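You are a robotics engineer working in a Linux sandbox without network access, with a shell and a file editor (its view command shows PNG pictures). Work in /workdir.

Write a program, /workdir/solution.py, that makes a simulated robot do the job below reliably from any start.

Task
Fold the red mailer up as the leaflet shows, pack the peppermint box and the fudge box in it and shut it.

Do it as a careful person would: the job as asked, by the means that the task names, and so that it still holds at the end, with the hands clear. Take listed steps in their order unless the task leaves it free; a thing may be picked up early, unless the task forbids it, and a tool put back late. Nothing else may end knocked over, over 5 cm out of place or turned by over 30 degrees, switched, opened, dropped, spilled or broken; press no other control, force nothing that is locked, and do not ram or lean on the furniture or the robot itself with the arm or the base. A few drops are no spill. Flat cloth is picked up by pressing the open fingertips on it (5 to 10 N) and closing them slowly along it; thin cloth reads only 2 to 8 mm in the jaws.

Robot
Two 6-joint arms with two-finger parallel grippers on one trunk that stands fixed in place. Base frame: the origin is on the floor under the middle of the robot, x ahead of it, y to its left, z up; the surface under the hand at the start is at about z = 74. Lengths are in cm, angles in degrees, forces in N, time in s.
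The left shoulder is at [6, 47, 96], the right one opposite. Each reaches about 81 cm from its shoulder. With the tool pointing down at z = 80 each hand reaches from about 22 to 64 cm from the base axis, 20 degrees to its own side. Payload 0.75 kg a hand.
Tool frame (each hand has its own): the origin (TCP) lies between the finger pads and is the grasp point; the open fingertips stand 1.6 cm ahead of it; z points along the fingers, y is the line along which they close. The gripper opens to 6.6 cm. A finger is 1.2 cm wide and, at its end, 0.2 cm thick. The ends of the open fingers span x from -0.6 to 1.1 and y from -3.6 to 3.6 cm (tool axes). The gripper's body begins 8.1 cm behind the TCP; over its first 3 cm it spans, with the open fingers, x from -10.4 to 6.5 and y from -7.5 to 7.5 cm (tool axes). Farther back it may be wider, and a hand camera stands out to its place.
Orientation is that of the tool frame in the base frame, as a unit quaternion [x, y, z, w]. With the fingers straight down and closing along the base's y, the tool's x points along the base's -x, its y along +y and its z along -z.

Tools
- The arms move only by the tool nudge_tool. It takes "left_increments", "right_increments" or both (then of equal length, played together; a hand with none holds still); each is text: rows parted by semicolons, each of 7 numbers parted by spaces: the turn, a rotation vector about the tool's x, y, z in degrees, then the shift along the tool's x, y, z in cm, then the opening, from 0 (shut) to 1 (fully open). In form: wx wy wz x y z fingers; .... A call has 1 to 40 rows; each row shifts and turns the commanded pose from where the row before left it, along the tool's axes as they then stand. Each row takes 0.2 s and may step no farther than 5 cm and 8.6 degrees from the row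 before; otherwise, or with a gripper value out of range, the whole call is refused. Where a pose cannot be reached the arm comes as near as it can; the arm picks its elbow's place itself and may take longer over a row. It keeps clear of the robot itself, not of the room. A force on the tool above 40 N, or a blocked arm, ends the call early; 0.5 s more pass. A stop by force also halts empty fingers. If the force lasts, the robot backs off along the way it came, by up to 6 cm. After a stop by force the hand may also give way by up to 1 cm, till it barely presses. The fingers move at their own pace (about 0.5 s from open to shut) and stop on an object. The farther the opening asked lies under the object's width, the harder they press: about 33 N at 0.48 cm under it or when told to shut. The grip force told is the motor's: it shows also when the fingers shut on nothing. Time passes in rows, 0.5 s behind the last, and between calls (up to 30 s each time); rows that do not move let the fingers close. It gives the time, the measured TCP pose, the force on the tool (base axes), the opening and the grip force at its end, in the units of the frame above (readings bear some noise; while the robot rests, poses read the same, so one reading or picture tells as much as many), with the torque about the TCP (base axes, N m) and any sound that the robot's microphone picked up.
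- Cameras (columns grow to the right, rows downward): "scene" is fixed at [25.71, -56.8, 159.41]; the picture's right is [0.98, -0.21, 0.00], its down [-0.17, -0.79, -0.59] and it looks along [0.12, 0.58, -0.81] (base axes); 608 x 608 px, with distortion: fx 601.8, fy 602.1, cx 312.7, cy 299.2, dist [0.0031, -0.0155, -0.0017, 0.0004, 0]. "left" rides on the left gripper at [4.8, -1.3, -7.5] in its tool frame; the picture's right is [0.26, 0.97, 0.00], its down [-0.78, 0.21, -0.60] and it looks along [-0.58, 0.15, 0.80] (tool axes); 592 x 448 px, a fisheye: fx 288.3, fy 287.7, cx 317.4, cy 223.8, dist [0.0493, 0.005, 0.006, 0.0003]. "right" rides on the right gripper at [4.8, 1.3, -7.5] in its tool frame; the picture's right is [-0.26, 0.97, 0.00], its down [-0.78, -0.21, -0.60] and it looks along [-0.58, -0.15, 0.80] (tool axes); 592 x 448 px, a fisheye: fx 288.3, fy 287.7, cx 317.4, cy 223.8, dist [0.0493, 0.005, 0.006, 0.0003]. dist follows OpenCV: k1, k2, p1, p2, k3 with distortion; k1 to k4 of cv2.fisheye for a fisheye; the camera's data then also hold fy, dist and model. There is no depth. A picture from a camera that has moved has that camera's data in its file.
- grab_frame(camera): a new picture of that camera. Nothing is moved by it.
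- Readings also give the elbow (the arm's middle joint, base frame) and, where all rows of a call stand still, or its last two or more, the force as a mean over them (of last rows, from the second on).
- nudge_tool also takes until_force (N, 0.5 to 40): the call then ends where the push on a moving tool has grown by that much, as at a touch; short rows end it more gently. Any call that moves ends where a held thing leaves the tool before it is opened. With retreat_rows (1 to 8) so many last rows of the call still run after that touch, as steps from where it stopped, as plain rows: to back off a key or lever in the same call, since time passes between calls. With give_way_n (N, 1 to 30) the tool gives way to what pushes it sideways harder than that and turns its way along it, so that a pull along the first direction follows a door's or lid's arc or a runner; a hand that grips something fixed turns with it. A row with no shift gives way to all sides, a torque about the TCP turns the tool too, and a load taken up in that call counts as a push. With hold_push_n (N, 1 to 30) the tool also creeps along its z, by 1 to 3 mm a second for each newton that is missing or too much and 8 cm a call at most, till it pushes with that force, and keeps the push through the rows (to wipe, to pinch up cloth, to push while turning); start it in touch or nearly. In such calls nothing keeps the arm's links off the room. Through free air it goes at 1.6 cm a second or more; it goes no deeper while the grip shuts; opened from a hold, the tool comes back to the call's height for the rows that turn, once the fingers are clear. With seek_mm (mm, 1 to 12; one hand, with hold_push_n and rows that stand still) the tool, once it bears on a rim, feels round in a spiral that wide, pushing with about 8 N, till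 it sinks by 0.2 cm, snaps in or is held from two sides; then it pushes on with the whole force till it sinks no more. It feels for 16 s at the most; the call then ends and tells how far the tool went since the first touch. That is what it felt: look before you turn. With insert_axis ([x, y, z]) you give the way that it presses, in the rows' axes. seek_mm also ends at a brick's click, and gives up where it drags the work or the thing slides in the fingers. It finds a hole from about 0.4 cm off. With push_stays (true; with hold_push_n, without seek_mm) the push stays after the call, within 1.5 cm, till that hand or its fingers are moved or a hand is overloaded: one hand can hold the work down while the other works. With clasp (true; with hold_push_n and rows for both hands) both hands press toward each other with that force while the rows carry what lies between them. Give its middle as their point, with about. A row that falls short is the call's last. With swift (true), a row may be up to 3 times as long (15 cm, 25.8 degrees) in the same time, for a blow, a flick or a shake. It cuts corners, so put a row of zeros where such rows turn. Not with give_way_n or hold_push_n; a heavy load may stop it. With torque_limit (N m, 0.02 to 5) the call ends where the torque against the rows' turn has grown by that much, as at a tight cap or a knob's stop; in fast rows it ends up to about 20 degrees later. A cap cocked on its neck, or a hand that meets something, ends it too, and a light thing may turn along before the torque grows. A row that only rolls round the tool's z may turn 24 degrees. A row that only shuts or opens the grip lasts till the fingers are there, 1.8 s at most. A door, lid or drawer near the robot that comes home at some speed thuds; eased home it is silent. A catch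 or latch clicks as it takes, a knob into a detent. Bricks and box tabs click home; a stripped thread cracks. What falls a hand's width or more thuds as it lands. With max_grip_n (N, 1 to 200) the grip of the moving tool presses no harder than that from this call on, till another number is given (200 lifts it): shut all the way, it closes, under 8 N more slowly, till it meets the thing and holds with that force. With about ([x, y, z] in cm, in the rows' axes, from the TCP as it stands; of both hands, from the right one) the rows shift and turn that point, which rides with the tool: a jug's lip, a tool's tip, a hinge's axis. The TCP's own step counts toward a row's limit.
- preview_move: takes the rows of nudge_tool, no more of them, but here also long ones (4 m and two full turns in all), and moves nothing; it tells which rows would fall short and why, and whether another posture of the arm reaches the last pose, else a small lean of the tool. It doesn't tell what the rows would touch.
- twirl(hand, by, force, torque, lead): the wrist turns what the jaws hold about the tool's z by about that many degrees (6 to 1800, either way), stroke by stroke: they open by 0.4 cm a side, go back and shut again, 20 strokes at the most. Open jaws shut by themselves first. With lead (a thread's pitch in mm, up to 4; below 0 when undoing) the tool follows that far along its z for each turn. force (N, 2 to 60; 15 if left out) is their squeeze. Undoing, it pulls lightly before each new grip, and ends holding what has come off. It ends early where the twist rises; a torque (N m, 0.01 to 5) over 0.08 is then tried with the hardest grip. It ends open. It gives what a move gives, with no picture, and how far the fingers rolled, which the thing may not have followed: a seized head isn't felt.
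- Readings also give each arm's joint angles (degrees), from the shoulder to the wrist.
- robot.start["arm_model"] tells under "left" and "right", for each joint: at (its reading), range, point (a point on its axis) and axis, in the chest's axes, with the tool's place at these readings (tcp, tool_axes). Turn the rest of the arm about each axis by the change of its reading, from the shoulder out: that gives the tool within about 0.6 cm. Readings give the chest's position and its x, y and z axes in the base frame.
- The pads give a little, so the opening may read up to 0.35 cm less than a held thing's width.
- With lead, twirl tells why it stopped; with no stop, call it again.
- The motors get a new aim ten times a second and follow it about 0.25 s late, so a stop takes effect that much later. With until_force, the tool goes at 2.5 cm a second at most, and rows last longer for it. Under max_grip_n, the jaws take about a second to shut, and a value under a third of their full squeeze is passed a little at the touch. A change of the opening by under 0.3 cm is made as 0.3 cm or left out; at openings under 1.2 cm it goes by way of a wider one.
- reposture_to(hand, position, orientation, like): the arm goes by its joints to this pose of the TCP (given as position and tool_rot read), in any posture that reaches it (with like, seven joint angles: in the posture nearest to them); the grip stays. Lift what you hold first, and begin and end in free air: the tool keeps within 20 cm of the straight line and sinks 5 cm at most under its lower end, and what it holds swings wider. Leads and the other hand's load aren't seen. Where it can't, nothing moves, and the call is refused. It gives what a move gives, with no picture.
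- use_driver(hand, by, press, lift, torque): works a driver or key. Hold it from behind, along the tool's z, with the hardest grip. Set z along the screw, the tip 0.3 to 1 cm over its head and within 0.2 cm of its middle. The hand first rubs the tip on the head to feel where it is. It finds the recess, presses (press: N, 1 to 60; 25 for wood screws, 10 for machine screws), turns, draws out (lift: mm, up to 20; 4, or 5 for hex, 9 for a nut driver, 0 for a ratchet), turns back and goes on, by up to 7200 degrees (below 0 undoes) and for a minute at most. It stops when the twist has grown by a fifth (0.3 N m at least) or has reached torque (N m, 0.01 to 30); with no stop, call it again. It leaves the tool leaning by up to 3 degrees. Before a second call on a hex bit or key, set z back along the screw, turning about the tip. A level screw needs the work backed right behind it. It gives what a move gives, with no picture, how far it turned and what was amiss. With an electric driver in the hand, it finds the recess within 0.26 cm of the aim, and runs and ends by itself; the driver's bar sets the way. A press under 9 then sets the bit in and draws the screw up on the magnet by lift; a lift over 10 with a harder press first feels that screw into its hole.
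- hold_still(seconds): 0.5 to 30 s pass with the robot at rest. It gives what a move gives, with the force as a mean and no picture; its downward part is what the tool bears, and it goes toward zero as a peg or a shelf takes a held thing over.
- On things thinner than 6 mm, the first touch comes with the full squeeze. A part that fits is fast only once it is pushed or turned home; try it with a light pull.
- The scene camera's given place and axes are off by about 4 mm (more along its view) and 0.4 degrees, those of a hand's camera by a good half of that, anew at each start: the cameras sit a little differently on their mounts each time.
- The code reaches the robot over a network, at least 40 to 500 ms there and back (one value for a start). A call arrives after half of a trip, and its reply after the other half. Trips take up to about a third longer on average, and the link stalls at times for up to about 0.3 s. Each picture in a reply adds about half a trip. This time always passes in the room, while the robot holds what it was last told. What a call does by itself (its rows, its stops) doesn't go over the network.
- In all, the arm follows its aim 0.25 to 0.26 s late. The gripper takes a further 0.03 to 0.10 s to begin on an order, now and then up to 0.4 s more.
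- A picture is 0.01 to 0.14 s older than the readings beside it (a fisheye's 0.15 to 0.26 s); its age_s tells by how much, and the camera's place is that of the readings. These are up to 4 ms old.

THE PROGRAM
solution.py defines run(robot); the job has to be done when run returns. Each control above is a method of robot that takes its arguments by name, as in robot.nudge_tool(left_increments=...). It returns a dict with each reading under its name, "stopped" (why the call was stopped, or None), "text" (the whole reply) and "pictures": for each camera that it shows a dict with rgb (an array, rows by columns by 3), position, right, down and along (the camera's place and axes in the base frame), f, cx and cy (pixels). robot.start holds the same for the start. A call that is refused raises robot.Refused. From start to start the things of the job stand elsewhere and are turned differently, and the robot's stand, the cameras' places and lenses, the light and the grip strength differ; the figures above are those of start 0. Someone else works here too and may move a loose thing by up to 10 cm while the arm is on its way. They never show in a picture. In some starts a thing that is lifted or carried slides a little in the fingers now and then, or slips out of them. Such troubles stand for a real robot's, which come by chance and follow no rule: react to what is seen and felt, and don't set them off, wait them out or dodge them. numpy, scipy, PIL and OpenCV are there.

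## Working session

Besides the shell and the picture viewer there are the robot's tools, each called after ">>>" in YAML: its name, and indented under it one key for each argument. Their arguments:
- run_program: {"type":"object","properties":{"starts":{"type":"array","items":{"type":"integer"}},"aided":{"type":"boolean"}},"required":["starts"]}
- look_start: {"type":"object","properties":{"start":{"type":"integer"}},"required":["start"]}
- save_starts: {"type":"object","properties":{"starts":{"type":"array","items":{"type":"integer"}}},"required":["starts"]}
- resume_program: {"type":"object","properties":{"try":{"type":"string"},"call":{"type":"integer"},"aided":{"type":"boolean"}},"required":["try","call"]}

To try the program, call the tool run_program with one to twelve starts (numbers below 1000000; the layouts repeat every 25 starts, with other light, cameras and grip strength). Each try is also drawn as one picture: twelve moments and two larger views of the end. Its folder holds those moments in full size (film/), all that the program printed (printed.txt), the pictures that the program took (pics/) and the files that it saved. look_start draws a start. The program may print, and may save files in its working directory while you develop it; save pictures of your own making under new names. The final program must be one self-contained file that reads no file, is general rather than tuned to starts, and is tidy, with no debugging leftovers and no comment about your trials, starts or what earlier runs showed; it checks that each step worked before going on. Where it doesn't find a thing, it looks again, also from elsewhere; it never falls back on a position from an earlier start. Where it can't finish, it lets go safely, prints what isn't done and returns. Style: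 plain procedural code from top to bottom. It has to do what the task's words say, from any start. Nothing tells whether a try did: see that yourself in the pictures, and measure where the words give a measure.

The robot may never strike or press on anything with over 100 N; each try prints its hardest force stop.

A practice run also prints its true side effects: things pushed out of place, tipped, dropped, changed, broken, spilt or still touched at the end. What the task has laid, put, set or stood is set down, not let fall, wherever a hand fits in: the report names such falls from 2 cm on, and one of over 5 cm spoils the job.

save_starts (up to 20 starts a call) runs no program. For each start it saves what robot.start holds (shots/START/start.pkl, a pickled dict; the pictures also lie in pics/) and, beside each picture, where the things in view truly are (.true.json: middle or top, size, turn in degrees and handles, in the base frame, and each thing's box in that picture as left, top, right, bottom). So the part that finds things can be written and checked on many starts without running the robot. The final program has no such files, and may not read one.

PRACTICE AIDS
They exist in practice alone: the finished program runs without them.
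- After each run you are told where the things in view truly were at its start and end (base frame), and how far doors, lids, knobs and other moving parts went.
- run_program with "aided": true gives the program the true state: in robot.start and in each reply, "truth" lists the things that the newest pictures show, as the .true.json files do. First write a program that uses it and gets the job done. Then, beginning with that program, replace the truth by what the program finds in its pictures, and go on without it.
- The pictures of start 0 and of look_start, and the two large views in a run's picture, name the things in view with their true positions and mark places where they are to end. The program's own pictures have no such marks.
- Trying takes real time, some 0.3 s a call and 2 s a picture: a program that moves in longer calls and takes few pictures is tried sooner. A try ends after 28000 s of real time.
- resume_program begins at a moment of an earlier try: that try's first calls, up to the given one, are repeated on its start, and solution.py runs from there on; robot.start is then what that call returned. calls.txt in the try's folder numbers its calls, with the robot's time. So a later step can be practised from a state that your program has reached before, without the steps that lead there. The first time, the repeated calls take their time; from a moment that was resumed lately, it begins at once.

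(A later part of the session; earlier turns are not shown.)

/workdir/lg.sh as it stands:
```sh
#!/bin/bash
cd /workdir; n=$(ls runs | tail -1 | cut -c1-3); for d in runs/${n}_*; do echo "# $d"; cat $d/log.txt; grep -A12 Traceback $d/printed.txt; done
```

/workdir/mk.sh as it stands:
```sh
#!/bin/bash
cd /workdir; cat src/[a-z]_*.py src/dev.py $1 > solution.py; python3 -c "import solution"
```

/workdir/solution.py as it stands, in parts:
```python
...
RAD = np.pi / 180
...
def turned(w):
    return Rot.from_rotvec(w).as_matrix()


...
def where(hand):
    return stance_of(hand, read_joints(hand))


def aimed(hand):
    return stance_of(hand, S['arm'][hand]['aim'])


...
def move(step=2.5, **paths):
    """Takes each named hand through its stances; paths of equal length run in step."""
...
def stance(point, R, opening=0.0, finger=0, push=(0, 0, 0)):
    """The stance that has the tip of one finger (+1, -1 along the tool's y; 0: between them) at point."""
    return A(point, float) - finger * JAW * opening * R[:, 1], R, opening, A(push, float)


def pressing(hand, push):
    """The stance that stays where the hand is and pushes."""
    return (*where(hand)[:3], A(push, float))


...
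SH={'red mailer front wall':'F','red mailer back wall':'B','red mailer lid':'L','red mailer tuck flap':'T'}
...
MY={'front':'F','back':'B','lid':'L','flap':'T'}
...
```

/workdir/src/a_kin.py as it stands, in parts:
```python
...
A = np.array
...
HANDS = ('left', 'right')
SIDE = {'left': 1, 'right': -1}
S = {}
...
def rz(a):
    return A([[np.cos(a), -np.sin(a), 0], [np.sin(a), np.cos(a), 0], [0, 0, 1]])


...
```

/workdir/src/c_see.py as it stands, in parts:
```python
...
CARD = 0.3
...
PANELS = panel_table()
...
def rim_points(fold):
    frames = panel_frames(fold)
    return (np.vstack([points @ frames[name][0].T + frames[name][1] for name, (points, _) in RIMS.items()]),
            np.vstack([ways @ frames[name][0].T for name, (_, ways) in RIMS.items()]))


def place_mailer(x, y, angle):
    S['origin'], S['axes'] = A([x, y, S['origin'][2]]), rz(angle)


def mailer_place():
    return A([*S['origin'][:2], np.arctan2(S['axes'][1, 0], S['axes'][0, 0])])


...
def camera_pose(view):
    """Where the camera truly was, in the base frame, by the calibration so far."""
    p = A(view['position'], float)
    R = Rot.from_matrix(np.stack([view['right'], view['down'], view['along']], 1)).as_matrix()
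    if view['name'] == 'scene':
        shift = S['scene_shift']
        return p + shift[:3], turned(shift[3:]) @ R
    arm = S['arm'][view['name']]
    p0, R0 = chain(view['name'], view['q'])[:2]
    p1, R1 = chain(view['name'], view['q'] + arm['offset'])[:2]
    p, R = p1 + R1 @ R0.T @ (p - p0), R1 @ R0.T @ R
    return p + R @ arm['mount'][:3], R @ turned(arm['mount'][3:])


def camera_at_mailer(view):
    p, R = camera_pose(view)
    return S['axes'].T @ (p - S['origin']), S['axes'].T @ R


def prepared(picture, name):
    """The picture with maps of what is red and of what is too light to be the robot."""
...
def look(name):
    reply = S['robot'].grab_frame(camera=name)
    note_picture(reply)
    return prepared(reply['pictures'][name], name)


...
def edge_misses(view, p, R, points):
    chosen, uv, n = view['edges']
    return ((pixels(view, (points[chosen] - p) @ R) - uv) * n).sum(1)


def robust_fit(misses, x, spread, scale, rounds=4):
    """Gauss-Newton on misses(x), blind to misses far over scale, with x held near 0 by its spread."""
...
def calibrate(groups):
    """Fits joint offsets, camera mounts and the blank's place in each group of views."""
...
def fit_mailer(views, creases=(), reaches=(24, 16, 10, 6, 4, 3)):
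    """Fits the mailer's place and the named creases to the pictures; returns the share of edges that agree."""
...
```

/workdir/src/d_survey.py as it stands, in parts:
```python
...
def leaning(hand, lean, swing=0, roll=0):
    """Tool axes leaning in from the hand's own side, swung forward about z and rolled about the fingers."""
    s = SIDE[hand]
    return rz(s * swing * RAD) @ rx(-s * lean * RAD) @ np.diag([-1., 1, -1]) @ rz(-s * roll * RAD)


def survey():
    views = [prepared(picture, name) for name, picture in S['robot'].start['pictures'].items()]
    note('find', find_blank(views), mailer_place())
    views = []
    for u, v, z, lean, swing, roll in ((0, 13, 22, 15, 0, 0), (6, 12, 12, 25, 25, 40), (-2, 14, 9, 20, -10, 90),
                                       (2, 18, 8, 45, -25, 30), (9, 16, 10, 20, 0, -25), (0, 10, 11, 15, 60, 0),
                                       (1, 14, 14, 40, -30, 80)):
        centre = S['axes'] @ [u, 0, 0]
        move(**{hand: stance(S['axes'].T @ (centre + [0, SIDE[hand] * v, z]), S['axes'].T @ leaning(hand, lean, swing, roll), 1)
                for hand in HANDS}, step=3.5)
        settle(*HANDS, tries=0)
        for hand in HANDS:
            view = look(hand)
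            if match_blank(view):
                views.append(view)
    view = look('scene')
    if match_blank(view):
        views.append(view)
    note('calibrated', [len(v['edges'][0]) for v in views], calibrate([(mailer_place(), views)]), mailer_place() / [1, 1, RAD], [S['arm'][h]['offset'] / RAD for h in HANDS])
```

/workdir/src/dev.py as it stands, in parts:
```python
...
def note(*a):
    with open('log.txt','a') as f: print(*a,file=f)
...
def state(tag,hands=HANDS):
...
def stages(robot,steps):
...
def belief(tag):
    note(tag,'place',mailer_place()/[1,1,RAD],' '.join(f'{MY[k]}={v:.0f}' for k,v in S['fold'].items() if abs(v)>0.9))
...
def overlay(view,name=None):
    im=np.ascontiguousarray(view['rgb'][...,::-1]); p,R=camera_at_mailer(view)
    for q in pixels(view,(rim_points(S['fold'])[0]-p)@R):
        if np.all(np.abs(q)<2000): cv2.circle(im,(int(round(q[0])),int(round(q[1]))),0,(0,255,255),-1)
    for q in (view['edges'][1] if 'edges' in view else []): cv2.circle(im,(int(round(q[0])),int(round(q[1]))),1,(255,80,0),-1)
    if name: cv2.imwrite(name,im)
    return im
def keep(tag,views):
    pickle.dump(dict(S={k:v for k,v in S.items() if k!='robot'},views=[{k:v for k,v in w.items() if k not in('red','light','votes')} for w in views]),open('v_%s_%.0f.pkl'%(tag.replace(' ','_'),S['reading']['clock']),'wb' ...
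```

```bash
cd /workdir && cat > src/e_hold.py <<'E'
# ---------------------------------------------------------------- holding and dragging the mailer
UP = A([0., 0, 1])


def shifted(st, by, push=(0, 0, 0), opening=None):
    return st[0] + by, st[1], st[2] if opening is None else opening, A(push, float)


def press_down(force, **stances):
    """Sets shut fingertips down on their points from above and keeps them pressed there."""
    move(**{hand: shifted(st, 1.2 * UP) for hand, st in stances.items()})
    move(step=0.3, **{hand: shifted(st, 0.45 * UP) for hand, st in stances.items()})
    move(step=0.1, **stances)
    return move(step=0.05, **{hand: pressing(hand, -force * UP) for hand in stances})


def lift_off(*hands, by=3):
    move(step=0.5, **{hand: [shifted(where(hand), 0 * UP), shifted(where(hand), UP)] for hand in hands})
    move(**{hand: shifted(aimed(hand), (by - 1) * UP) for hand in hands})


def drag(goal, u, apart=8):
    """Slides the mailer to a place (x, y, angle) under two fingertips that start at u on its middle line."""
    place = mailer_place()
    across = S['axes'].T @ [0, apart, 0]
    press_down(7, **{hand: stance(A([u, 0, CARD + 0.05]) + SIDE[hand] * across, S['axes'].T @ leaning(hand, 25))
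                     for hand in HANDS})
    state('pressed')
    paths = {}
    for hand in HANDS:
        p, R, opening, push = aimed(hand)
        paths[hand] = []
        for x, y, angle in np.linspace(place, goal, 6)[1:]:
            there = A([x, y, S['origin'][2]]) + rz(angle) @ p
            paths[hand].append((S['axes'].T @ (there - S['origin']), R, opening, push))
    move(step=0.8, **paths)
    state('dragged')
    lift_off(*HANDS)
    place_mailer(*goal)


E
cat > exp.py <<'E'
def first_drag():
    x,y,a=mailer_place()
    drag(A([min(x-1.5,30),np.clip(y,-3,3),0]),7)
    move(**{h:stance([4,SIDE[h]*10,13],leaning(h,20,0,0)) for h in HANDS})
    views=[look(h) for h in HANDS]
    belief('before'); note(fit_mailer(views)); belief('after'); state('seen')
    cv2.imwrite('o_drag.png',np.hstack([overlay(v) for v in views]))
def run(robot): stages(robot,[survey,first_drag])
E
./mk.sh exp.py
```

```text
(no output)
```

>>> run_program:
  starts: [13,22]
  aided: true

```text
start 13: the program ran to its end; ended at 41 s after 34 calls; force stops 0; side effects: none; picture: runs/017_start13/film.png
truly, at the start (base frame, cm): red mailer middle [30.1, 7.6, 74.1], turned -51.0 degrees; peppermint box middle [34.8, 46.8, 74.8], turned -135.0 degrees; red mailer inside top [30.4, 7.9, 74.3], turned -51.0 degrees; fudge box middle [29.4, -29.9, 74.9], turned -11.0 degrees; red mailer left lid wing middle [36.8, 27.2, 74.1], turned to 0.0 degrees (shut 90.0, open 0.0); red mailer left back ear middle [29.4, 22.4, 74.1], turned to 0.0 degrees (shut 90.0, open 0.0); red mailer lid middle [43.7, 18.6, 74.1], turned to -0.0 degrees (shut 90.0, open 0.0); red mailer tuck flap middle [50.2, 23.7, 74.1], turned to -0.0 degrees (shut 90.0, open 0.0); red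 mailer back wall middle [37.0, 13.2, 74.1], turned to -0.0 degrees (shut 90.0, open 0.0); red mailer left outer wall middle [22.0, 17.8, 74.1], turned to -0.0 degrees (shut 90.0, open 0.0); red mailer right front ear middle [30.9, -7.1, 74.1], turned to -0.0 degrees (shut 90.0, open 0.0); red mailer left wall top middle [19.8, 20.5, 74.1], turned to 0.0 degrees (shut 90.0, open 0.0); red mailer front wall middle [23.3, 2.1, 74.1], turned to 0.0 degrees (shut 90.0, open 0.0); red mailer left inner wall middle [17.6, 23.2, 74.1], turned to 0.0 degrees (shut 90.0, open 0.0); red mailer right outer wall middle [38.3, -2.5, 74.1], turned to -0.0 degrees (shut 90.0, open 0.0); red mailer right wall top middle [40.4, -5.2, 74.1], turned to 0.0 degrees (shut 90.0, open 0.0)
truly, at the end (base frame, cm): red mailer middle [29.3, 1.6, 74.2], turned -79.0 degrees; peppermint box middle [34.8, 46.8, 74.8], turned -135.0 degrees; red mailer inside top [29.7, 1.7, 74.3], turned -79.0 degrees; fudge box middle [29.4, -29.9, 74.9], turned -11.0 degrees; red mailer left back ear middle [35.5, 15.0, 74.2], turned to 1.1 degrees (shut 90.0, open 0.0); red mailer right outer wall middle [31.8, -11.2, 74.2], turned to 0.1 degrees (shut 90.0, open 0.0); red mailer left outer wall middle [26.8, 14.4, 74.2], turned to 0.1 degrees (shut 90.0, open 0.0); red mailer right wall top middle [32.5, -14.6, 74.2], turned to -0.0 degrees (shut 90.0, open 0.0); red mailer left wall top middle [26.1, 17.8, 74.2], turned to 0.0 degrees (shut 90.0, open 0.0); red mailer right back ear middle [40.1, -8.5, 74.2], turned to 0.6 degrees (shut 90.0, open 0.0); red mailer right front ear middle [23.1, -11.8, 74.2], turned to 0.1 degrees (shut 90.0, open 0.0); red mailer right inner wall middle [33.1, -17.9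, 74.2], turned to -0.0 degrees (shut 90.0, open 0.0); red mailer left inner wall middle [25.5, 21.1, 74.2], turned to 0.0 degrees (shut 90.0, open 0.0); red mailer back wall middle [38.0, 3.3, 74.2], turned to -0.0 degrees (shut 90.0, open 0.0); red mailer left lid wing middle [44.3, 15.8, 74.2], turned to 0.7 degrees (shut 90.0, open 0.0); red mailer left front ear middle [18.5, 11.7, 74.2], turned to 0.0 degrees (shut 90.0, open 0.0)
truly, parts that move: red mailer left lid wing turns from 90 (shut) to 0 (open) degrees: 0 at the start, 0 to 0.7 on the way, 0.7 at the end; red mailer left back ear turns from 90 (shut) to 0 (open) degrees: 0 at the start, 0 to 1.1 on the way, 1.1 at the end; red mailer lid turns from 90 (shut) to 0 (open) degrees: -0 at the start, -0 to -0 on the way, 0 at the end; red mailer tuck flap turns from 90 (shut) to 0 (open) degrees: -0 at the start, -0 to -0 on the way, 0 at the end; red mailer back wall turns from 90 (shut) to 0 (open) degrees: -0 at the start, -0 to -0 on the way, -0 at the end; red mailer left outer wall turns from 90 (shut) to 0 (open) degrees: -0 at the start, -0 to 0.1 on the way, 0.1 at the end; red mailer right front ear turns from 90 (shut) to 0 (open) degrees: -0 at the start, -0 to 0.1 on the way, 0.1 at the end; red mailer left wall top turns from 90 (shut) to 0 (open) degrees: 0 at the start, 0 to 0 on the way, 0 at the end

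start 22: the program ran to its end; ended at 54 s after 34 calls; force stops 0; side effects: none; picture: runs/017_start22/film.png
truly, at the start (base frame, cm): red mailer middle [37.0, 1.9, 74.1], turned -124.0 degrees; peppermint box middle [44.7, 35.5, 74.8], turned 37.0 degrees; red mailer inside top [37.4, 1.7, 74.3], turned -124.0 degrees; fudge box middle [35.9, -36.9, 74.9], turned -146.0 degrees; red mailer left front ear middle [36.5, 16.7, 74.1], turned to -0.0 degrees (shut 90.0, open 0.0); red mailer left wall top middle [46.2, 15.6, 74.1], turned to 0.0 degrees (shut 90.0, open 0.0); red mailer left outer wall middle [44.3, 12.7, 74.1], turned to -0.0 degrees (shut 90.0, open 0.0); red mailer left inner wall middle [48.2, 18.4, 74.1], turned to 0.0 degrees (shut 90.0, open 0.0); red mailer front wall middle [29.8, 6.8, 74.1], turned to 0.0 degrees (shut 90.0, open 0.0); red mailer right wall top middle [27.8, -11.8, 74.1], turned to 0.0 degrees (shut 90.0, open 0.0); red mailer right back ear middle [37.5, -12.9, 74.1], turned to 0.0 degrees (shut 90.0, open 0.0); red mailer right inner wall middle [25.9, -14.6, 74.1], turned to 0.0 degrees (shut 90.0, open 0.0); red mailer right outer wall middle [29.8, -8.9, 74.1], turned to -0.0 degrees (shut 90.0, open 0.0); red mailer left back ear middle [50.9, 7.0, 74.1], turned to 0.0 degrees (shut 90.0, open 0.0); red mailer right lid wing middle [45.4, -17.0, 74.1], turned to 0.0 degrees (shut 90.0, open 0.0); red mailer right front ear middle [23.1, -3.2, 74.1], turned to -0.0 degrees (shut 90.0, open 0.0)
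truly, at the end (base frame, cm): red mailer middle [32.6, 3.7, 74.2], turned -106.0 degrees; peppermint box middle [44.7, 35.5, 74.8], turned 37.0 degrees; red mailer inside top [33.0, 3.6, 74.3], turned -106.0 degrees; fudge box middle [35.9, -36.9, 74.9], turned -146.0 degrees; red mailer right back ear middle [37.6, -10.2, 74.2], turned to 0.5 degrees (shut 90.0, open 0.0); red mailer right outer wall middle [29.0, -8.8, 74.2], turned to 0.0 degrees (shut 90.0, open 0.0); red mailer left outer wall middle [36.2, 16.2, 74.2], turned to 0.0 degrees (shut 90.0, open 0.0); red mailer right wall top middle [28.1, -12.1, 74.2], turned to -0.0 degrees (shut 90.0, open 0.0); red mailer left wall top middle [37.1, 19.6, 74.2], turned to 0.0 degrees (shut 90.0, open 0.0); red mailer left front ear middle [27.6, 17.7, 74.2], turned to 0.0 degrees (shut 90.0, open 0.0); red mailer right inner wall middle [27.1, -15.4, 74.2], turned to -0.0 degrees (shut 90.0, open 0.0); red mailer left back ear middle [44.2, 12.9, 74.2], turned to 0.1 degrees (shut 90.0, open 0.0); red mailer left inner wall middle [38.1, 22.9, 74.2], turned to -0.0 degrees (shut 90.0, open 0.0); red mailer front wall middle [24.2, 6.2, 74.2], turned to 0.0 degrees (shut 90.0, open 0.0); red mailer back wall middle [41.1, 1.3, 74.2], turned to -0.0 degrees (shut 90.0, open 0.0); red mailer right front ear middle [21.0, -5.4, 74.2], turned to 0.0 degrees (shut 90.0, open 0.0)
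truly, parts that move: red mailer left front ear turns from 90 (shut) to 0 (open) degrees: -0 at the start, -0 to -0 on the way, 0 at the end; red mailer left wall top turns from 90 (shut) to 0 (open) degrees: 0 at the start, 0 to 0 on the way, 0 at the end; red mailer left outer wall turns from 90 (shut) to 0 (open) degrees: -0 at the start, -0 to -0 on the way, 0 at the end; red mailer left inner wall turns from 90 (shut) to 0 (open) degrees: 0 at the start, 0 to 0 on the way, -0 at the end; red mailer front wall turns from 90 (shut) to 0 (open) degrees: 0 at the start, 0 to 0 on the way, 0 at the end; red mailer right wall top turns from 90 (shut) to 0 (open) degrees: 0 at the start, 0 to 0 on the way, -0 at the end; red mailer right back ear turns from 90 (shut) to 0 (open) degrees: 0 at the start, 0 to 0.5 on the way, 0.5 at the end; red mailer right inner wall turns from 90 (shut) to 0 (open) degrees: 0 at the start, 0 to 0 on the way, -0 at the end
```

```bash
cd /workdir && ./lg.sh
```

```text
# runs/017_start13
find 0.70931095 [30.    6.    0.68]
calibrated [254, 231, 163, 145, 89, 89, 179, 149, 157, 173, 149, 140, 178, 119, 360] 0.48517363244622946 [30.53  8.03 39.69] [array([ 0.2 ,  0.01, -0.12, -4.28,  1.15,  1.01]), array([ 1.95,  0.51,  0.12, -2.83, -5.25,  1.93])]
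== survey done, call 23, t=24 M(-0.6,-0.1,0.1,y-1,t0) |l 8.5,10.6,13.5 e0.0,-0.2,0.1 f8 |r -8.7,-11.8,12.9 e0.1,0.0,0.2 f11 
pressed M(-0.5,-0.1,0.1,y-1,t0) |l 12.2,5.8,0.4 e0.0,-0.1,-0.1 f15 |r 2.3,-5.8,0.4 e0.2,0.0,-0.0 f22 
dragged M(-5.1,-4.2,0.1,y-29,t0) lbe=1 |l 9.1,-6.1,0.5 e0.4,-0.0,0.0 f15 |r -6.3,-9.1,0.4 e0.3,-0.4,-0.1 f18 
before place [29.03  3.    0.  ] 
0.848297213622291
after place [29.76  2.1  11.94] 
seen M(-0.6,-0.4,0.2,y-1,t0) lbe=1 |l 5.4,10.0,12.8 e-0.0,-0.0,-0.2 f14 |r 1.3,-9.6,12.8 e-0.1,-0.1,-0.2 f9 
== first_drag done, call 34, t=41 M(-0.6,-0.4,0.2,y-1,t0) lbe=1 |l 5.3,10.1,12.8 e-0.1,0.1,-0.2 f13 |r 1.3,-9.7,13.0 e-0.0,-0.1,-0.0 f9 
# runs/017_start22
find 0.81086886 [37.    1.5  -0.58]
calibrated [237, 261, 155, 186, 84, 83, 197, 183, 174, 165, 141, 145, 187, 216, 230] 0.2909412749602096 [ 37.45   2.15 -33.77] [array([ 0.71,  0.01, -0.08, -3.54, -0.25,  0.35]), array([-0.12, -0.18, -0.17,  0.3 , -0.7 , -1.4 ])]
== survey done, call 23, t=33 M(-0.2,-0.5,0.1,y-0,t0) |l -7.2,11.2,13.5 e0.1,0.0,0.2 f12 |r 9.1,-12.0,14.2 e0.0,0.1,0.0 f10 
pressed M(-0.2,-0.5,0.1,y-0,t0) |l 2.9,6.6,0.5 e0.1,-0.0,-0.0 f17 |r 11.3,-6.4,0.6 e-0.1,0.0,-0.0 f9 
dragged M(-4.9,-1.4,0.2,y18,t0) |l -7.5,3.4,0.4 e0.0,0.4,-0.1 f13 |r 7.7,-3.2,0.6 e0.8,-0.1,-0.0 f16 
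before place [30.    2.15  0.  ] 
0.9219512195121952
after place [ 32.88   4.   -15.24] 
seen M(-0.2,-0.4,0.2,y-1,t0) |l -1.1,8.3,13.1 e-0.0,0.1,0.1 f9 |r 4.2,-11.1,13.1 e0.1,-0.0,0.1 f15 
== first_drag done, call 34, t=54 M(-0.2,-0.4,0.2,y-1,t0) |l -1.0,8.3,13.3 e0.1,0.1,0.3 f7 |r 4.2,-11.2,13.1 e-0.0,-0.1,0.1 f13 
```

View /workdir/runs/017_start13/o_drag.png

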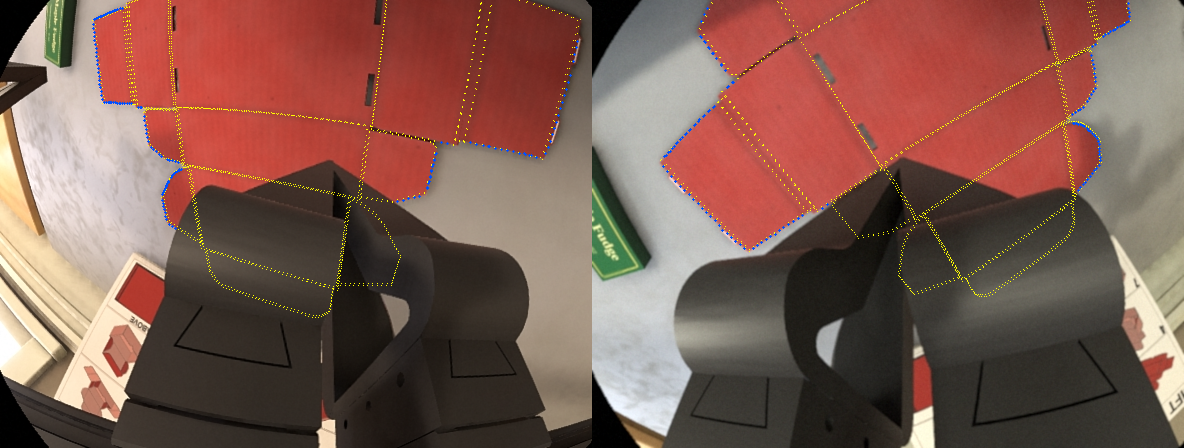

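```bash
cd /workdir && python3 - <<'E'
s=open('src/e_hold.py').read()
s=s.replace("def drag(goal, u, apart=8):","def drag(goal, u):")
s=s.replace("""    across = S['axes'].T @ [0, apart, 0]
    press_down(7, **{hand: stance(A([u, 0, CARD + 0.05]) + SIDE[hand] * across, S['axes'].T @ leaning(hand, 25))
                     for hand in HANDS})""","""    press_down(7, **{hand: stance([u, SIDE[hand] * 12.3, CARD + 0.05], S['axes'].T @ leaning(hand, 25))
                     for hand in HANDS})""")
open('src/e_hold.py','w').write(s)
s=open('src/d_survey.py').read()
s=s.replace("    note('calibrated',","    keep('survey', views)\n    note('calibrated',")
open('src/d_survey.py','w').write(s)
s=open('exp.py').read()
s=s.replace(",0]),7)",",0]),8.5)").replace("leaning(h,20,0,0))","leaning(h,20,0,0),1)")
open('exp.py','w').write(s)
E
./mk.sh exp.py
```

```text
(no output)
```

>>> run_program:
  starts: [13,22,18]
  aided: true

```text
start 13: the program ran to its end; ended at 41 s after 34 calls; force stops 0; side effects: none; picture: runs/018_start13/film.png
truly, at the start (base frame, cm): red mailer middle [30.1, 7.6, 74.1], turned -51.0 degrees; peppermint box middle [34.8, 46.8, 74.8], turned -135.0 degrees; red mailer inside top [30.4, 7.9, 74.3], turned -51.0 degrees; fudge box middle [29.4, -29.9, 74.9], turned -11.0 degrees; red mailer left lid wing middle [36.8, 27.2, 74.1], turned to 0.0 degrees (shut 90.0, open 0.0); red mailer left back ear middle [29.4, 22.4, 74.1], turned to 0.0 degrees (shut 90.0, open 0.0); red mailer lid middle [43.7, 18.6, 74.1], turned to -0.0 degrees (shut 90.0, open 0.0); red mailer tuck flap middle [50.2, 23.7, 74.1], turned to -0.0 degrees (shut 90.0, open 0.0); red mailer back wall middle [37.0, 13.2, 74.1], turned to -0.0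 degrees (shut 90.0, open 0.0); red mailer left outer wall middle [22.0, 17.8, 74.1], turned to -0.0 degrees (shut 90.0, open 0.0); red mailer right front ear middle [30.9, -7.1, 74.1], turned to -0.0 degrees (shut 90.0, open 0.0); red mailer left wall top middle [19.8, 20.5, 74.1], turned to 0.0 degrees (shut 90.0, open 0.0); red mailer front wall middle [23.3, 2.1, 74.1], turned to 0.0 degrees (shut 90.0, open 0.0); red mailer left inner wall middle [17.6, 23.2, 74.1], turned to 0.0 degrees (shut 90.0, open 0.0); red mailer right outer wall middle [38.3, -2.5, 74.1], turned to -0.0 degrees (shut 90.0, open 0.0); red mailer right wall top middle [40.4, -5.2, 74.1], turned to 0.0 degrees (shut 90.0, open 0.0)
truly, at the end (base frame, cm): red mailer middle [29.0, 2.3, 74.2], turned -85.0 degrees; peppermint box middle [34.8, 46.8, 74.8], turned -135.0 degrees; red mailer inside top [29.4, 2.3, 74.3], turned -85.0 degrees; fudge box middle [29.4, -29.9, 74.9], turned -11.0 degrees; red mailer left back ear middle [36.7, 15.0, 74.2], turned to 0.0 degrees (shut 90.0, open 0.0); red mailer right outer wall middle [30.1, -10.7, 74.2], turned to 0.0 degrees (shut 90.0, open 0.0); red mailer left outer wall middle [28.0, 15.3, 74.2], turned to 0.1 degrees (shut 90.0, open 0.0); red mailer right wall top middle [30.4, -14.1, 74.2], turned to 0.0 degrees (shut 90.0, open 0.0); red mailer right back ear middle [38.6, -9.0, 74.1], turned to -0.0 degrees (shut 90.0, open 0.0); red mailer left wall top middle [27.7, 18.7, 74.2], turned to -0.0 degrees (shut 90.0, open 0.0); red mailer right inner wall middle [30.6, -17.5, 74.2], turned to 0.0 degrees (shut 90.0, open 0.0); red mailer left inner wall middle [27.4, 22.2, 74.2], turned to -0.0 degrees (shut 90.0, open 0.0); red mailer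 back wall middle [37.8, 3.0, 74.1], turned to 0.0 degrees (shut 90.0, open 0.0); red mailer right front ear middle [21.4, -10.4, 74.2], turned to 0.0 degrees (shut 90.0, open 0.0); red mailer left lid wing middle [45.6, 14.7, 74.2], turned to 0.1 degrees (shut 90.0, open 0.0); red mailer left front ear middle [19.4, 13.6, 74.2], turned to 0.0 degrees (shut 90.0, open 0.0)
truly, parts that move: red mailer left lid wing turns from 90 (shut) to 0 (open) degrees: 0 at the start, 0 to 0.1 on the way, 0.1 at the end; red mailer left back ear turns from 90 (shut) to 0 (open) degrees: 0 at the start, 0 to 0 on the way, 0 at the end; red mailer lid turns from 90 (shut) to 0 (open) degrees: -0 at the start, -0 to -0 on the way, 0 at the end; red mailer tuck flap turns from 90 (shut) to 0 (open) degrees: -0 at the start, -0 to -0 on the way, -0 at the end; red mailer back wall turns from 90 (shut) to 0 (open) degrees: -0 at the start, -0 to -0 on the way, 0 at the end; red mailer left outer wall turns from 90 (shut) to 0 (open) degrees: -0 at the start, -0 to 0.1 on the way, 0.1 at the end; red mailer right front ear turns from 90 (shut) to 0 (open) degrees: -0 at the start, -0 to -0 on the way, 0 at the end; red mailer left wall top turns from 90 (shut) to 0 (open) degrees: 0 at the start, 0 to 0 on the way, -0 at the end

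start 22: the program ran to its end; ended at 55 s after 34 calls; force stops 0; side effects: none; picture: runs/018_start22/film.png
truly, at the start (base frame, cm): red mailer middle [37.0, 1.9, 74.1], turned -124.0 degrees; peppermint box middle [44.7, 35.5, 74.8], turned 37.0 degrees; red mailer inside top [37.4, 1.7, 74.3], turned -124.0 degrees; fudge box middle [35.9, -36.9, 74.9], turned -146.0 degrees; red mailer left front ear middle [36.5, 16.7, 74.1], turned to -0.0 degrees (shut 90.0, open 0.0); red mailer left wall top middle [46.2, 15.6, 74.1], turned to 0.0 degrees (shut 90.0, open 0.0); red mailer left outer wall middle [44.3, 12.7, 74.1], turned to -0.0 degrees (shut 90.0, open 0.0); red mailer left inner wall middle [48.2, 18.4, 74.1], turned to 0.0 degrees (shut 90.0, open 0.0); red mailer front wall middle [29.8, 6.8, 74.1], turned to 0.0 degrees (shut 90.0, open 0.0); red mailer right wall top middle [27.8, -11.8, 74.1], turned to 0.0 degrees (shut 90.0, open 0.0); red mailer right back ear middle [37.5, -12.9, 74.1], turned to 0.0 degrees (shut 90.0, open 0.0); red mailer right inner wall middle [25.9, -14.6, 74.1], turned to 0.0 degrees (shut 90.0, open 0.0); red mailer right outer wall middle [29.8, -8.9, 74.1], turned to -0.0 degrees (shut 90.0, open 0.0); red mailer left back ear middle [50.9, 7.0, 74.1], turned to 0.0 degrees (shut 90.0, open 0.0); red mailer right lid wing middle [45.4, -17.0, 74.1], turned to 0.0 degrees (shut 90.0, open 0.0); red mailer right front ear middle [23.1, -3.2, 74.1], turned to -0.0 degrees (shut 90.0, open 0.0)
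truly, at the end (base frame, cm): red mailer middle [32.3, 2.7, 74.2], turned -101.0 degrees; peppermint box middle [44.7, 35.5, 74.8], turned 37.0 degrees; red mailer inside top [32.7, 2.6, 74.3], turned -101.0 degrees; fudge box middle [35.9, -36.9, 74.9], turned -146.0 degrees; red mailer left outer wall middle [34.8, 15.5, 74.1], turned to -0.0 degrees (shut 90.0, open 0.0); red mailer right outer wall middle [29.7, -10.0, 74.2], turned to 0.0 degrees (shut 90.0, open 0.0); red mailer right back ear middle [38.4, -10.7, 74.1], turned to -0.0 degrees (shut 90.0, open 0.0); red mailer right wall top middle [29.0, -13.4, 74.2], turned to 0.0 degrees (shut 90.0, open 0.0); red mailer left wall top middle [35.5, 18.9, 74.2], turned to 0.1 degrees (shut 90.0, open 0.0); red mailer left front ear middle [26.1, 16.2, 74.2], turned to 0.0 degrees (shut 90.0, open 0.0); red mailer left back ear middle [43.1, 12.8, 74.2], turned to 0.1 degrees (shut 90.0, open 0.0); red mailer right inner wall middle [28.4, -16.8, 74.2], turned to -0.0 degrees (shut 90.0, open 0.0); red mailer left inner wall middle [36.2, 22.3, 74.2], turned to -0.0 degrees (shut 90.0, open 0.0); red mailer back wall middle [40.9, 1.0, 74.1], turned to 0.0 degrees (shut 90.0, open 0.0); red mailer right front ear middle [21.4, -7.3, 74.2], turned to 0.0 degrees (shut 90.0, open 0.0); red mailer front wall middle [23.7, 4.4, 74.2], turned to 0.0 degrees (shut 90.0, open 0.0)
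truly, parts that move: red mailer left front ear turns from 90 (shut) to 0 (open) degrees: -0 at the start, -0 to -0 on the way, 0 at the end; red mailer left wall top turns from 90 (shut) to 0 (open) degrees: 0 at the start, 0 to 0.1 on the way, 0.1 at the end; red mailer left outer wall turns from 90 (shut) to 0 (open) degrees: -0 at the start, -0 to -0 on the way, -0 at the end; red mailer left inner wall turns from 90 (shut) to 0 (open) degrees: 0 at the start, 0 to 0 on the way, -0 at the end; red mailer front wall turns from 90 (shut) to 0 (open) degrees: 0 at the start, 0 to 0 on the way, 0 at the end; red mailer right wall top turns from 90 (shut) to 0 (open) degrees: 0 at the start, 0 to 0 on the way, 0 at the end; red mailer right back ear turns from 90 (shut) to 0 (open) degrees: 0 at the start, -0.1 to 0 on the way, -0 at the end; red mailer right inner wall turns from 90 (shut) to 0 (open) degrees: 0 at the start, 0 to 0 on the way, -0 at the end

start 18: the program ran to its end; ended at 38 s after 34 calls; force stops 0; side effects: none; picture: runs/018_start18/film.png
truly, at the start (base frame, cm): red mailer middle [26.7, 2.4, 74.1], turned -66.0 degrees; peppermint box middle [47.8, 40.5, 74.8], turned 7.0 degrees; red mailer inside top [27.1, 2.6, 74.3], turned -66.0 degrees; fudge box middle [52.3, -30.0, 74.9], turned 149.0 degrees; red mailer left lid wing middle [38.3, 19.6, 74.1], turned to 0.0 degrees (shut 90.0, open 0.0); red mailer left back ear middle [29.8, 16.9, 74.1], turned to 0.0 degrees (shut 90.0, open 0.0); red mailer right outer wall middle [32.0, -9.5, 74.1], turned to -0.0 degrees (shut 90.0, open 0.0); red mailer right front ear middle [23.7, -12.1, 74.1], turned to -0.0 degrees (shut 90.0, open 0.0); red mailer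 right wall top middle [33.4, -12.7, 74.1], turned to 0.0 degrees (shut 90.0, open 0.0); red mailer right inner wall middle [34.8, -15.8, 74.1], turned to 0.0 degrees (shut 90.0, open 0.0); red mailer lid middle [42.7, 9.5, 74.1], turned to -0.0 degrees (shut 90.0, open 0.0); red mailer front wall middle [18.7, -1.1, 74.1], turned to 0.0 degrees (shut 90.0, open 0.0); red mailer right back ear middle [39.5, -5.0, 74.1], turned to 0.0 degrees (shut 90.0, open 0.0); red mailer left wall top middle [20.1, 17.5, 74.1], turned to 0.0 degrees (shut 90.0, open 0.0); red mailer left outer wall middle [21.5, 14.3, 74.1], turned to -0.0 degrees (shut 90.0, open 0.0); red mailer left inner wall middle [18.7, 20.6, 74.1], turned to 0.0 degrees (shut 90.0, open 0.0)
truly, at the end (base frame, cm): red mailer middle [25.2, 2.3, 74.1], turned -86.0 degrees; peppermint box middle [47.8, 40.5, 74.8], turned 7.0 degrees; red mailer inside top [25.6, 2.3, 74.3], turned -86.0 degrees; fudge box middle [52.3, -30.0, 74.9], turned 149.0 degrees; red mailer right outer wall middle [26.0, -10.7, 74.2], turned to 0.0 degrees (shut 90.0, open 0.0); red mailer right back ear middle [34.6, -9.2, 74.2], turned to 0.0 degrees (shut 90.0, open 0.0); red mailer left back ear middle [33.0, 14.8, 74.1], turned to -0.0 degrees (shut 90.0, open 0.0); red mailer left outer wall middle [24.3, 15.2, 74.2], turned to 0.0 degrees (shut 90.0, open 0.0); red mailer right wall top middle [26.2, -14.2, 74.2], turned to -0.0 degrees (shut 90.0, open 0.0); red mailer left wall top middle [24.1, 18.7, 74.2], turned to -0.0 degrees (shut 90.0, open 0.0); red mailer right inner wall middle [26.4, -17.6, 74.2], turned to -0.0 degrees (shut 90.0, open 0.0); red mailer left inner wall middle [23.9, 22.1, 74.2], turned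 to -0.0 degrees (shut 90.0, open 0.0); red mailer back wall middle [34.0, 2.8, 74.2], turned to 0.0 degrees (shut 90.0, open 0.0); red mailer right front ear middle [17.3, -10.3, 74.2], turned to 0.0 degrees (shut 90.0, open 0.0); red mailer left lid wing middle [41.9, 14.4, 74.2], turned to 0.1 degrees (shut 90.0, open 0.0); red mailer left front ear middle [15.7, 13.7, 74.2], turned to 0.0 degrees (shut 90.0, open 0.0)
truly, parts that move: red mailer left lid wing turns from 90 (shut) to 0 (open) degrees: 0 at the start, 0 to 0.1 on the way, 0.1 at the end; red mailer left back ear turns from 90 (shut) to 0 (open) degrees: 0 at the start, 0 to 0 on the way, -0 at the end; red mailer right outer wall turns from 90 (shut) to 0 (open) degrees: -0 at the start, -0 to -0 on the way, 0 at the end; red mailer right front ear turns from 90 (shut) to 0 (open) degrees: -0 at the start, -0 to -0 on the way, 0 at the end; red mailer right wall top turns from 90 (shut) to 0 (open) degrees: 0 at the start, 0 to 0 on the way, -0 at the end; red mailer right inner wall turns from 90 (shut) to 0 (open) degrees: 0 at the start, 0 to 0 on the way, -0 at the end; red mailer lid turns from 90 (shut) to 0 (open) degrees: -0 at the start, -0 to -0 on the way, -0 at the end; red mailer front wall turns from 90 (shut) to 0 (open) degrees: 0 at the start, 0 to 0 on the way, 0 at the end
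```

```bash
cd /workdir && ./lg.sh
```

```text
# runs/018_start13
find 0.70931095 [30.    6.    0.68]
calibrated [249, 227, 167, 148, 91, 89, 178, 152, 163, 169, 148, 142, 180, 118, 360] 0.5277447689809346 [30.51  8.01 39.69] [array([ 0.25, -0.15, -0.04, -4.42,  1.16,  1.21]), array([ 1.96,  0.5 ,  0.16, -2.86, -5.25,  1.97])]
== survey done, call 23, t=23 M(-0.6,-0.1,0.1,y-1,t0) |l 8.6,10.7,13.5 e0.1,-0.1,0.0 f7 |r -8.7,-11.8,12.9 e0.1,0.0,0.2 f12 
pressed M(-0.6,-0.2,0.2,y-1,t0) |l 8.7,12.0,0.5 e0.1,-0.1,0.0 f5 |r 8.6,-11.9,0.3 e0.1,0.0,-0.0 f25 
dragged M(-4.7,-3.5,0.1,y-35,t0) |l 10.0,1.1,0.5 e-0.0,0.2,0.0 f24 |r -5.3,-17.6,0.2 e0.1,-0.1,-0.1 f17 
before place [29.01  3.    0.  ] 
0.9418886198547215
after place [29.55  2.65  5.55] 
seen M(-0.6,-0.3,0.2,y-1,t0) |l 4.3,10.1,12.8 e-0.1,0.1,-0.2 f9 |r 2.5,-10.0,12.9 e-0.0,-0.0,-0.1 f9 
== first_drag done, call 34, t=41 M(-0.6,-0.3,0.2,y-1,t0) |l 4.3,10.1,12.9 e-0.1,0.1,-0.1 f8 |r 2.4,-9.9,13.0 e-0.1,0.0,0.0 f8 
# runs/018_start18
find 0.76009816 [27.    3.    0.37]
calibrated [219, 209, 116, 106, 165, 136, 145, 151, 88, 136, 174, 123, 304] 0.4722901243913114 [27.04  2.52 23.65] [array([-1.22,  0.32, -0.46,  1.08,  1.16, -2.09]), array([ 0.96, -0.22,  0.12, -3.18, -0.9 ,  0.1 ])]
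== survey done, call 23, t=22 M(-0.4,0.0,0.1,y0,t0) |l 7.3,13.0,14.6 e0.1,-0.2,0.3 f10 |r -4.7,-12.5,13.6 e0.2,0.2,0.2 f10 
pressed M(-0.3,0.1,0.1,y0,t0) |l 8.8,12.1,0.2 e0.1,-0.0,-0.2 f16 |r 8.4,-12.0,0.6 e-0.1,0.0,-0.0 f7 
dragged M(-1.7,0.4,0.2,y-20,t0) |l 11.4,8.5,0.1 e-0.1,0.3,-0.3 f18 |r 1.5,-13.9,0.6 e-0.1,-0.1,-0.0 f15 
before place [25.54  2.52  0.  ] 
0.9024390243902439
after place [25.48  2.38  3.5 ] 
seen M(-0.3,-0.1,0.1,y1,t0) |l 4.6,10.0,12.8 e-0.0,0.2,-0.2 f9 |r 3.3,-10.2,12.7 e-0.1,-0.1,-0.3 f9 
== first_drag done, call 34, t=38 M(-0.3,-0.1,0.1,y1,t0) |l 4.6,10.0,12.9 e-0.1,0.1,-0.1 f9 |r 3.4,-10.2,12.8 e-0.1,-0.1,-0.2 f9 
# runs/018_start22
find 0.81086886 [37.    1.5  -0.58]
calibrated [228, 264, 159, 184, 82, 92, 195, 187, 174, 169, 141, 149, 182, 217, 222] 0.2757855269994084 [ 37.39   2.11 -33.68] [array([ 0.81,  0.04, -0.16, -3.55, -0.17,  0.57]), array([-0.11, -0.21, -0.1 ,  0.3 , -0.72, -1.47])]
== survey done, call 23, t=33 M(-0.2,-0.4,0.1,y-0,t0) |l -7.1,11.3,13.4 e0.1,0.1,0.0 f10 |r 9.2,-11.9,14.2 e0.1,0.2,0.0 f10 
pressed M(-0.2,-0.4,0.2,y-0,t0) |l 8.8,12.1,0.5 e0.0,-0.0,-0.0 f15 |r 8.4,-12.1,0.6 e-0.1,0.1,0.1 f6 
dragged M(-4.6,-2.3,0.2,y23,t0) |l -5.5,11.0,0.5 e0.0,0.2,-0.1 f5 |r 8.1,-9.7,0.5 e0.4,-0.1,-0.0 f18 
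before place [30.    2.11  0.  ] 
0.977924944812362
after place [ 32.65   2.97 -11.02] 
seen M(-0.3,-0.3,0.2,y0,t0) |l -0.4,9.4,12.9 e0.1,0.1,-0.1 f9 |r 3.5,-10.5,12.8 e0.1,-0.1,-0.2 f8 
== first_drag done, call 34, t=55 M(-0.3,-0.3,0.2,y0,t0) |l -0.3,9.3,13.1 e0.1,0.1,0.1 f7 |r 3.5,-10.4,13.0 e0.1,-0.0,0.0 f9 
```

```bash
cd /workdir
cat > off.py <<'E'
import pickle,glob,json
from solution import *
import solution
def load(path):
    d=pickle.load(open(glob.glob(path)[0],'rb')); S.clear(); S.update(d['S']); vs=[]
    for v in d['views']:
        S['reading']=d['S']['reading']; w=prepared(v,'scene'); w.update(name=v['name'],q=v['q']); vs.append(w)
    return vs
def true_place(n):
    T={t['name']:t for t in json.load(open(f'/workdir/shots/{n}/pics/000_scene.true.json'))['things']}
    c=A(T['red mailer']['centre'][:2]); P=[];Q=[]
    inv={v:k for k,v in MY.items()}
    for k,t in T.items():
        if 'handles' in t:
            nm=inv[SH[k]]; s=SIDE[nm.split()[0]]
            Q.append((0,s*22.23) if 'inner' in nm else (18.63,s*13.3) if 'wing' in nm else (8.28 if 'back' in nm else -8.28,s*13.94)); P.append(t['handles'][0][:2])
    P=A(P)-c;Q=A(Q); a=np.arctan2((Q[:,0]*P[:,1]-Q[:,1]*P[:,0]).sum(),(P*Q).sum())
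    return A([*c,a])
E
cat > t.py <<'E'
from off import *
for n in (13,18,22):
    vs=load(f'runs/018_start{n}/v_survey*'); 
    print(n,calibrate([(mailer_place(),vs)]),(mailer_place()-true_place(n))/[1,1,RAD], S['scene_shift'][:3],S['scene_shift'][3:]/RAD)
    for h in HANDS: print(h,S['arm'][h]['offset']/RAD,S['arm'][h]['mount'][:3],S['arm'][h]['mount'][3:]/RAD)
    pts=rim_points(S['fold'])[0]
    for v in sorted(vs,key=lambda v:v['name']):
        p,R=camera_at_mailer(v)
        f=lambda x: edge_misses(v,p+x[:3],turned(x[3:])@R,pts)
        x=robust_fit(f,np.zeros(6),[3]*3+[.1]*3,1)
        print(v['name'][0],x[:3],x[3:]/RAD,'%.2f %.2f'%(np.median(abs(f(0*x))),np.median(abs(f(x)))),v['q']/RAD if v['q'] is not None else '')
E
python3 t.py | sed 's/  */ /g'
```

```text
Traceback (most recent call last):
  File "/workdir/t.py", line 4, in <module>
    print(n,calibrate([(mailer_place(),vs)]),(mailer_place()-true_place(n))/[1,1,RAD], S['scene_shift'][:3],S['scene_shift'][3:]/RAD)
                                                             ~~~~~~~~~~^^^
  File "/workdir/off.py", line 15, in true_place
    nm=inv[SH[k]]; s=SIDE[nm.split()[0]]
                     ~~~~^^^^^^^^^^^^^^^
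KeyError: 'flap'
```

```bash
cd /workdir && sed -i "s/if 'handles' in t:/if 'handles' in t and 'flap' not in k:/" off.py && python3 t.py | sed 's/  */ /g'
```

```text
13 0.5277447692749772 [0.41 0.41 0.92] [0.06 0.43 0.22] [ 0.27 -0.17 0.51]
left [ 0.25 -0.15 -0.04 -4.42 1.16 1.21] [-0.21 -0.02 -0.24] [-0.05 0.02 0.02]
right [ 1.96 0.5 0.16 -2.86 -5.25 1.97] [0.07 0.07 0.28] [-0.16 0.12 0.11]
l [ 0.15 -0.12 0.11] [ 0.58 -0.01 -0.14] 1.32 0.14 [ 43.23 -3.01 111.44 11.81 62.14 38.45]
l [-0.19 0.14 0.12] [-0.29 -0.28 -0.44] 0.72 0.16 [ 34.07 3.39 128.68 27.36 28.81 77.14]
l [-0.03 0.14 0.13] [-0.52 -0.22 -0.13] 1.00 0.13 [ 41.27 9.02 126.43 28.65 37.08 99.3 ]
l [-0.08 -0.14 -0.02] [0.19 0.05 0.69] 0.76 0.16 [ 14.25 20.24 125.18 53.54 59.56 -20.06]
l [-0.18 -0.19 0.17] [0.17 0.38 0.45] 2.07 0.15 [ 20.98 10.03 122.63 28.29 43.41 -24.11]
l [-0.19 0.33 0.06] [-0.11 0.08 -1.01] 0.98 0.17 [ 55.9 9.5 119.47 -11.36 38.42 123.68]
l [-0.3 -0.12 -0.04] [ 0.1 -0.68 0.46] 0.56 0.14 [ 24.39 11.77 119.03 45.78 62.57 48.19]
r [-0.07 0.17 -0. ] [-0.26 -0.16 0.07] 0.31 0.14 [55.07 13.84 89.67 9.34 64.84 52.31]
r [-0.1 0.04 -0.17] [-0.25 -0.25 0.05] 0.22 0.09 [ 55.85 24.88 94.86 7.02 35.24 115.55]
r [ 0. 0.22 -0.02] [-0.36 -0.02 -0.05] 0.30 0.08 [ 52.19 18.92 110.67 23.78 39.01 114.79]
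r [-0.16 0.05 -0.13] [-0.21 -0.41 -0.01] 0.40 0.18 [ 35.01 27.78 110.94 62.23 52.79 -4.95]
r [-0.01 0.04 -0.03] [-0.07 -0.15 0.07] 0.37 0.11 [48.8 31.09 87.48 17.78 47.45 14.06]
r [-0.03 0.02 -0.22] [-0.46 -0.06 -0.2 ] 0.84 0.11 [ 64.39 25.61 93.74 -11.63 48.54 130.83]
r [ 0.28 -0.39 0.15] [ 1.03 0.76 -0.43] 0.29 0.15 [ 41.05 22.89 101.07 48.25 58.01 63.67]
s [0.28 0.38 0.41] [-0.28 0.25 0.27] 0.34 0.17 
18 0.47229012409846527 [ 0.34 0.12 -0.27] [-0.11 0.02 0. ] [-0. 0.1 0.23]
left [-1.22 0.32 -0.46 1.08 1.16 -2.09] [-0.01 0.07 -0.21] [-0.17 0.06 0.07]
right [ 0.96 -0.22 0.12 -3.18 -0.9 0.1 ] [ 0.05 0.04 -0.26] [-0.12 0.07 0.05]
l [0.47 0.22 0.25] [ 0.5 0.07 -0.57] 1.61 0.13 [ 50.6 -2.64 111. 10.47 60.45 46.32]
l [-0.21 0.3 0.14] [-0.29 -0.33 -1.78] 1.50 0.12 [ 43.51 5.52 125.94 20.45 26.67 91.69]
l [ 0.07 -0.03 -0.06] [0. 0.1 0.16] 0.47 0.15 [ 21.6 18.42 128.86 59.43 54.59 -18.81]
l [ 0.14 0.08 -0.12] [-0.65 1.14 0.11] 2.51 0.19 [ 30.59 11.19 120.33 26.86 41.1 -13.79]
l [0.06 0.53 0.06] [-0.44 0.48 -1.09] 1.31 0.11 [ 62.64 11.18 117.23 -13.54 39.91 131.91]
l [-0.33 0.07 0.01] [-0.15 -1.04 -0.26] 1.05 0.12 [ 31.3 10.33 121. 49.32 58.74 50.86]
r [-0.07 0.01 0.02] [-0.1 -0.19 0.01] 0.40 0.17 [ 56.22 5.92 100.25 9.34 61.64 52.88]
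r [-0.07 0.05 0.02] [-0.09 -0.02 -0.02] 0.23 0.09 [ 54.42 17.23 108.23 8.98 30.19 112.27]
r [-0. -0.02 0.03] [ 0.12 0.09 -0.08] 0.29 0.14 [ 32.68 22.68 120.97 64.14 51.12 -11.68]
r [-0.09 -0.01 0.07] [ 0.17 0.13 -0.14] 0.45 0.09 [ 45.52 22.95 101.77 20.9 42.85 6.91]
r [-0.08 0.1 -0.04] [-0.16 -0.11 0.12] 0.15 0.13 [ 66.55 19.19 103.96 -13.3 45.29 134.78]
r [-0. 0.03 -0.02] [-0.15 -0.07 0.07] 0.40 0.12 [ 40.29 16.38 111.86 50.26 55.44 59.46]
s [-0.84 -1.58 0.11] [ 0.74 -0.37 0.38] 0.23 0.15 
22 0.27578552707444237 [0.39 0.21 0.35] [-0.07 -0.35 0.07] [-0.13 -0. 0.11]
left [ 0.81 0.04 -0.16 -3.55 -0.17 0.57] [-0.01 -0.01 -0.04] [-0.04 -0.11 -0.09]
right [-0.11 -0.21 -0.1 0.3 -0.72 -1.47] [ 0.15 -0.08 -0.18] [-0.02 0. -0.03]
l [-0.03 0.17 0.03] [-0.16 -0.05 -0.17] 0.25 0.17 [40.96 11.72 92.56 12.04 66.58 37.16]
l [-0.06 -0.03 -0.08] [ 0.13 -0.11 -0.09] 0.25 0.09 [41.45 23.39 98.07 16.4 36.72 94.8 ]
l [-0.12 -0.12 -0.13] [ 0.5 -0.42 -0.33] 0.44 0.17 [ 37.02 18.9 110.96 26.64 43.77 99.15]
l [-0.04 0.04 -0.06] [-0.13 -0.05 0.02] 0.32 0.15 [ 20.82 31.3 103.8 52.91 62.52 -7.77]
l [ 0. 0.09 -0.03] [-0.28 -0.02 -0.09] 0.30 0.14 [35.16 31.29 87.24 20.8 51.45 -1.1 ]
l [-0.11 -0.06 -0.16] [ 0.38 -0.19 -0.05] 0.32 0.09 [ 51.31 21.39 100.84 -8.05 44. 116.34]
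l [-0.01 0.02 -0.01] [ 0.05 -0.02 -0.08] 0.22 0.11 [27.3 25.36 96.88 43.83 67.33 56.02]
r [-0.11 0.02 0.06] [-0.07 -0.16 -0.08] 0.27 0.14 [43.94 15.57 86.62 11.55 68.08 40.42]
r [0.02 0.04 0.03] [-0.07 0.06 0.03] 0.21 0.19 [ 37.8 19.74 104.38 20.12 34.93 88.43]
r [ 0.15 0.11 -0.07] [-0.36 0.32 0.02] 0.43 0.13 [ 42.83 23.71 102.51 23.48 45.05 107.17]
r [-0.03 -0.03 -0.07] [ 0.09 0.02 -0.11] 0.25 0.18 [ 21.81 31.5 103.29 53.38 62.07 -6.51]
r [-0.05 -0.04 0.01] [ 0.09 0. -0.19] 0.30 0.18 [ 27.6 25.95 96.99 23.86 49.9 -11.98]
r [-0.06 0.01 -0.04] [-0.1 -0.14 0.11] 0.23 0.16 [ 53.89 25.23 94.53 -9.28 47.19 119.07]
r [-0. 0.13 0.07] [-0.22 -0.02 0. ] 0.28 0.13 [29.51 26.91 94.34 44.47 66.7 58.64]
s [-0.12 -0.45 -0.23] [ 0.27 -0.23 0.16] 0.31 0.19 
```

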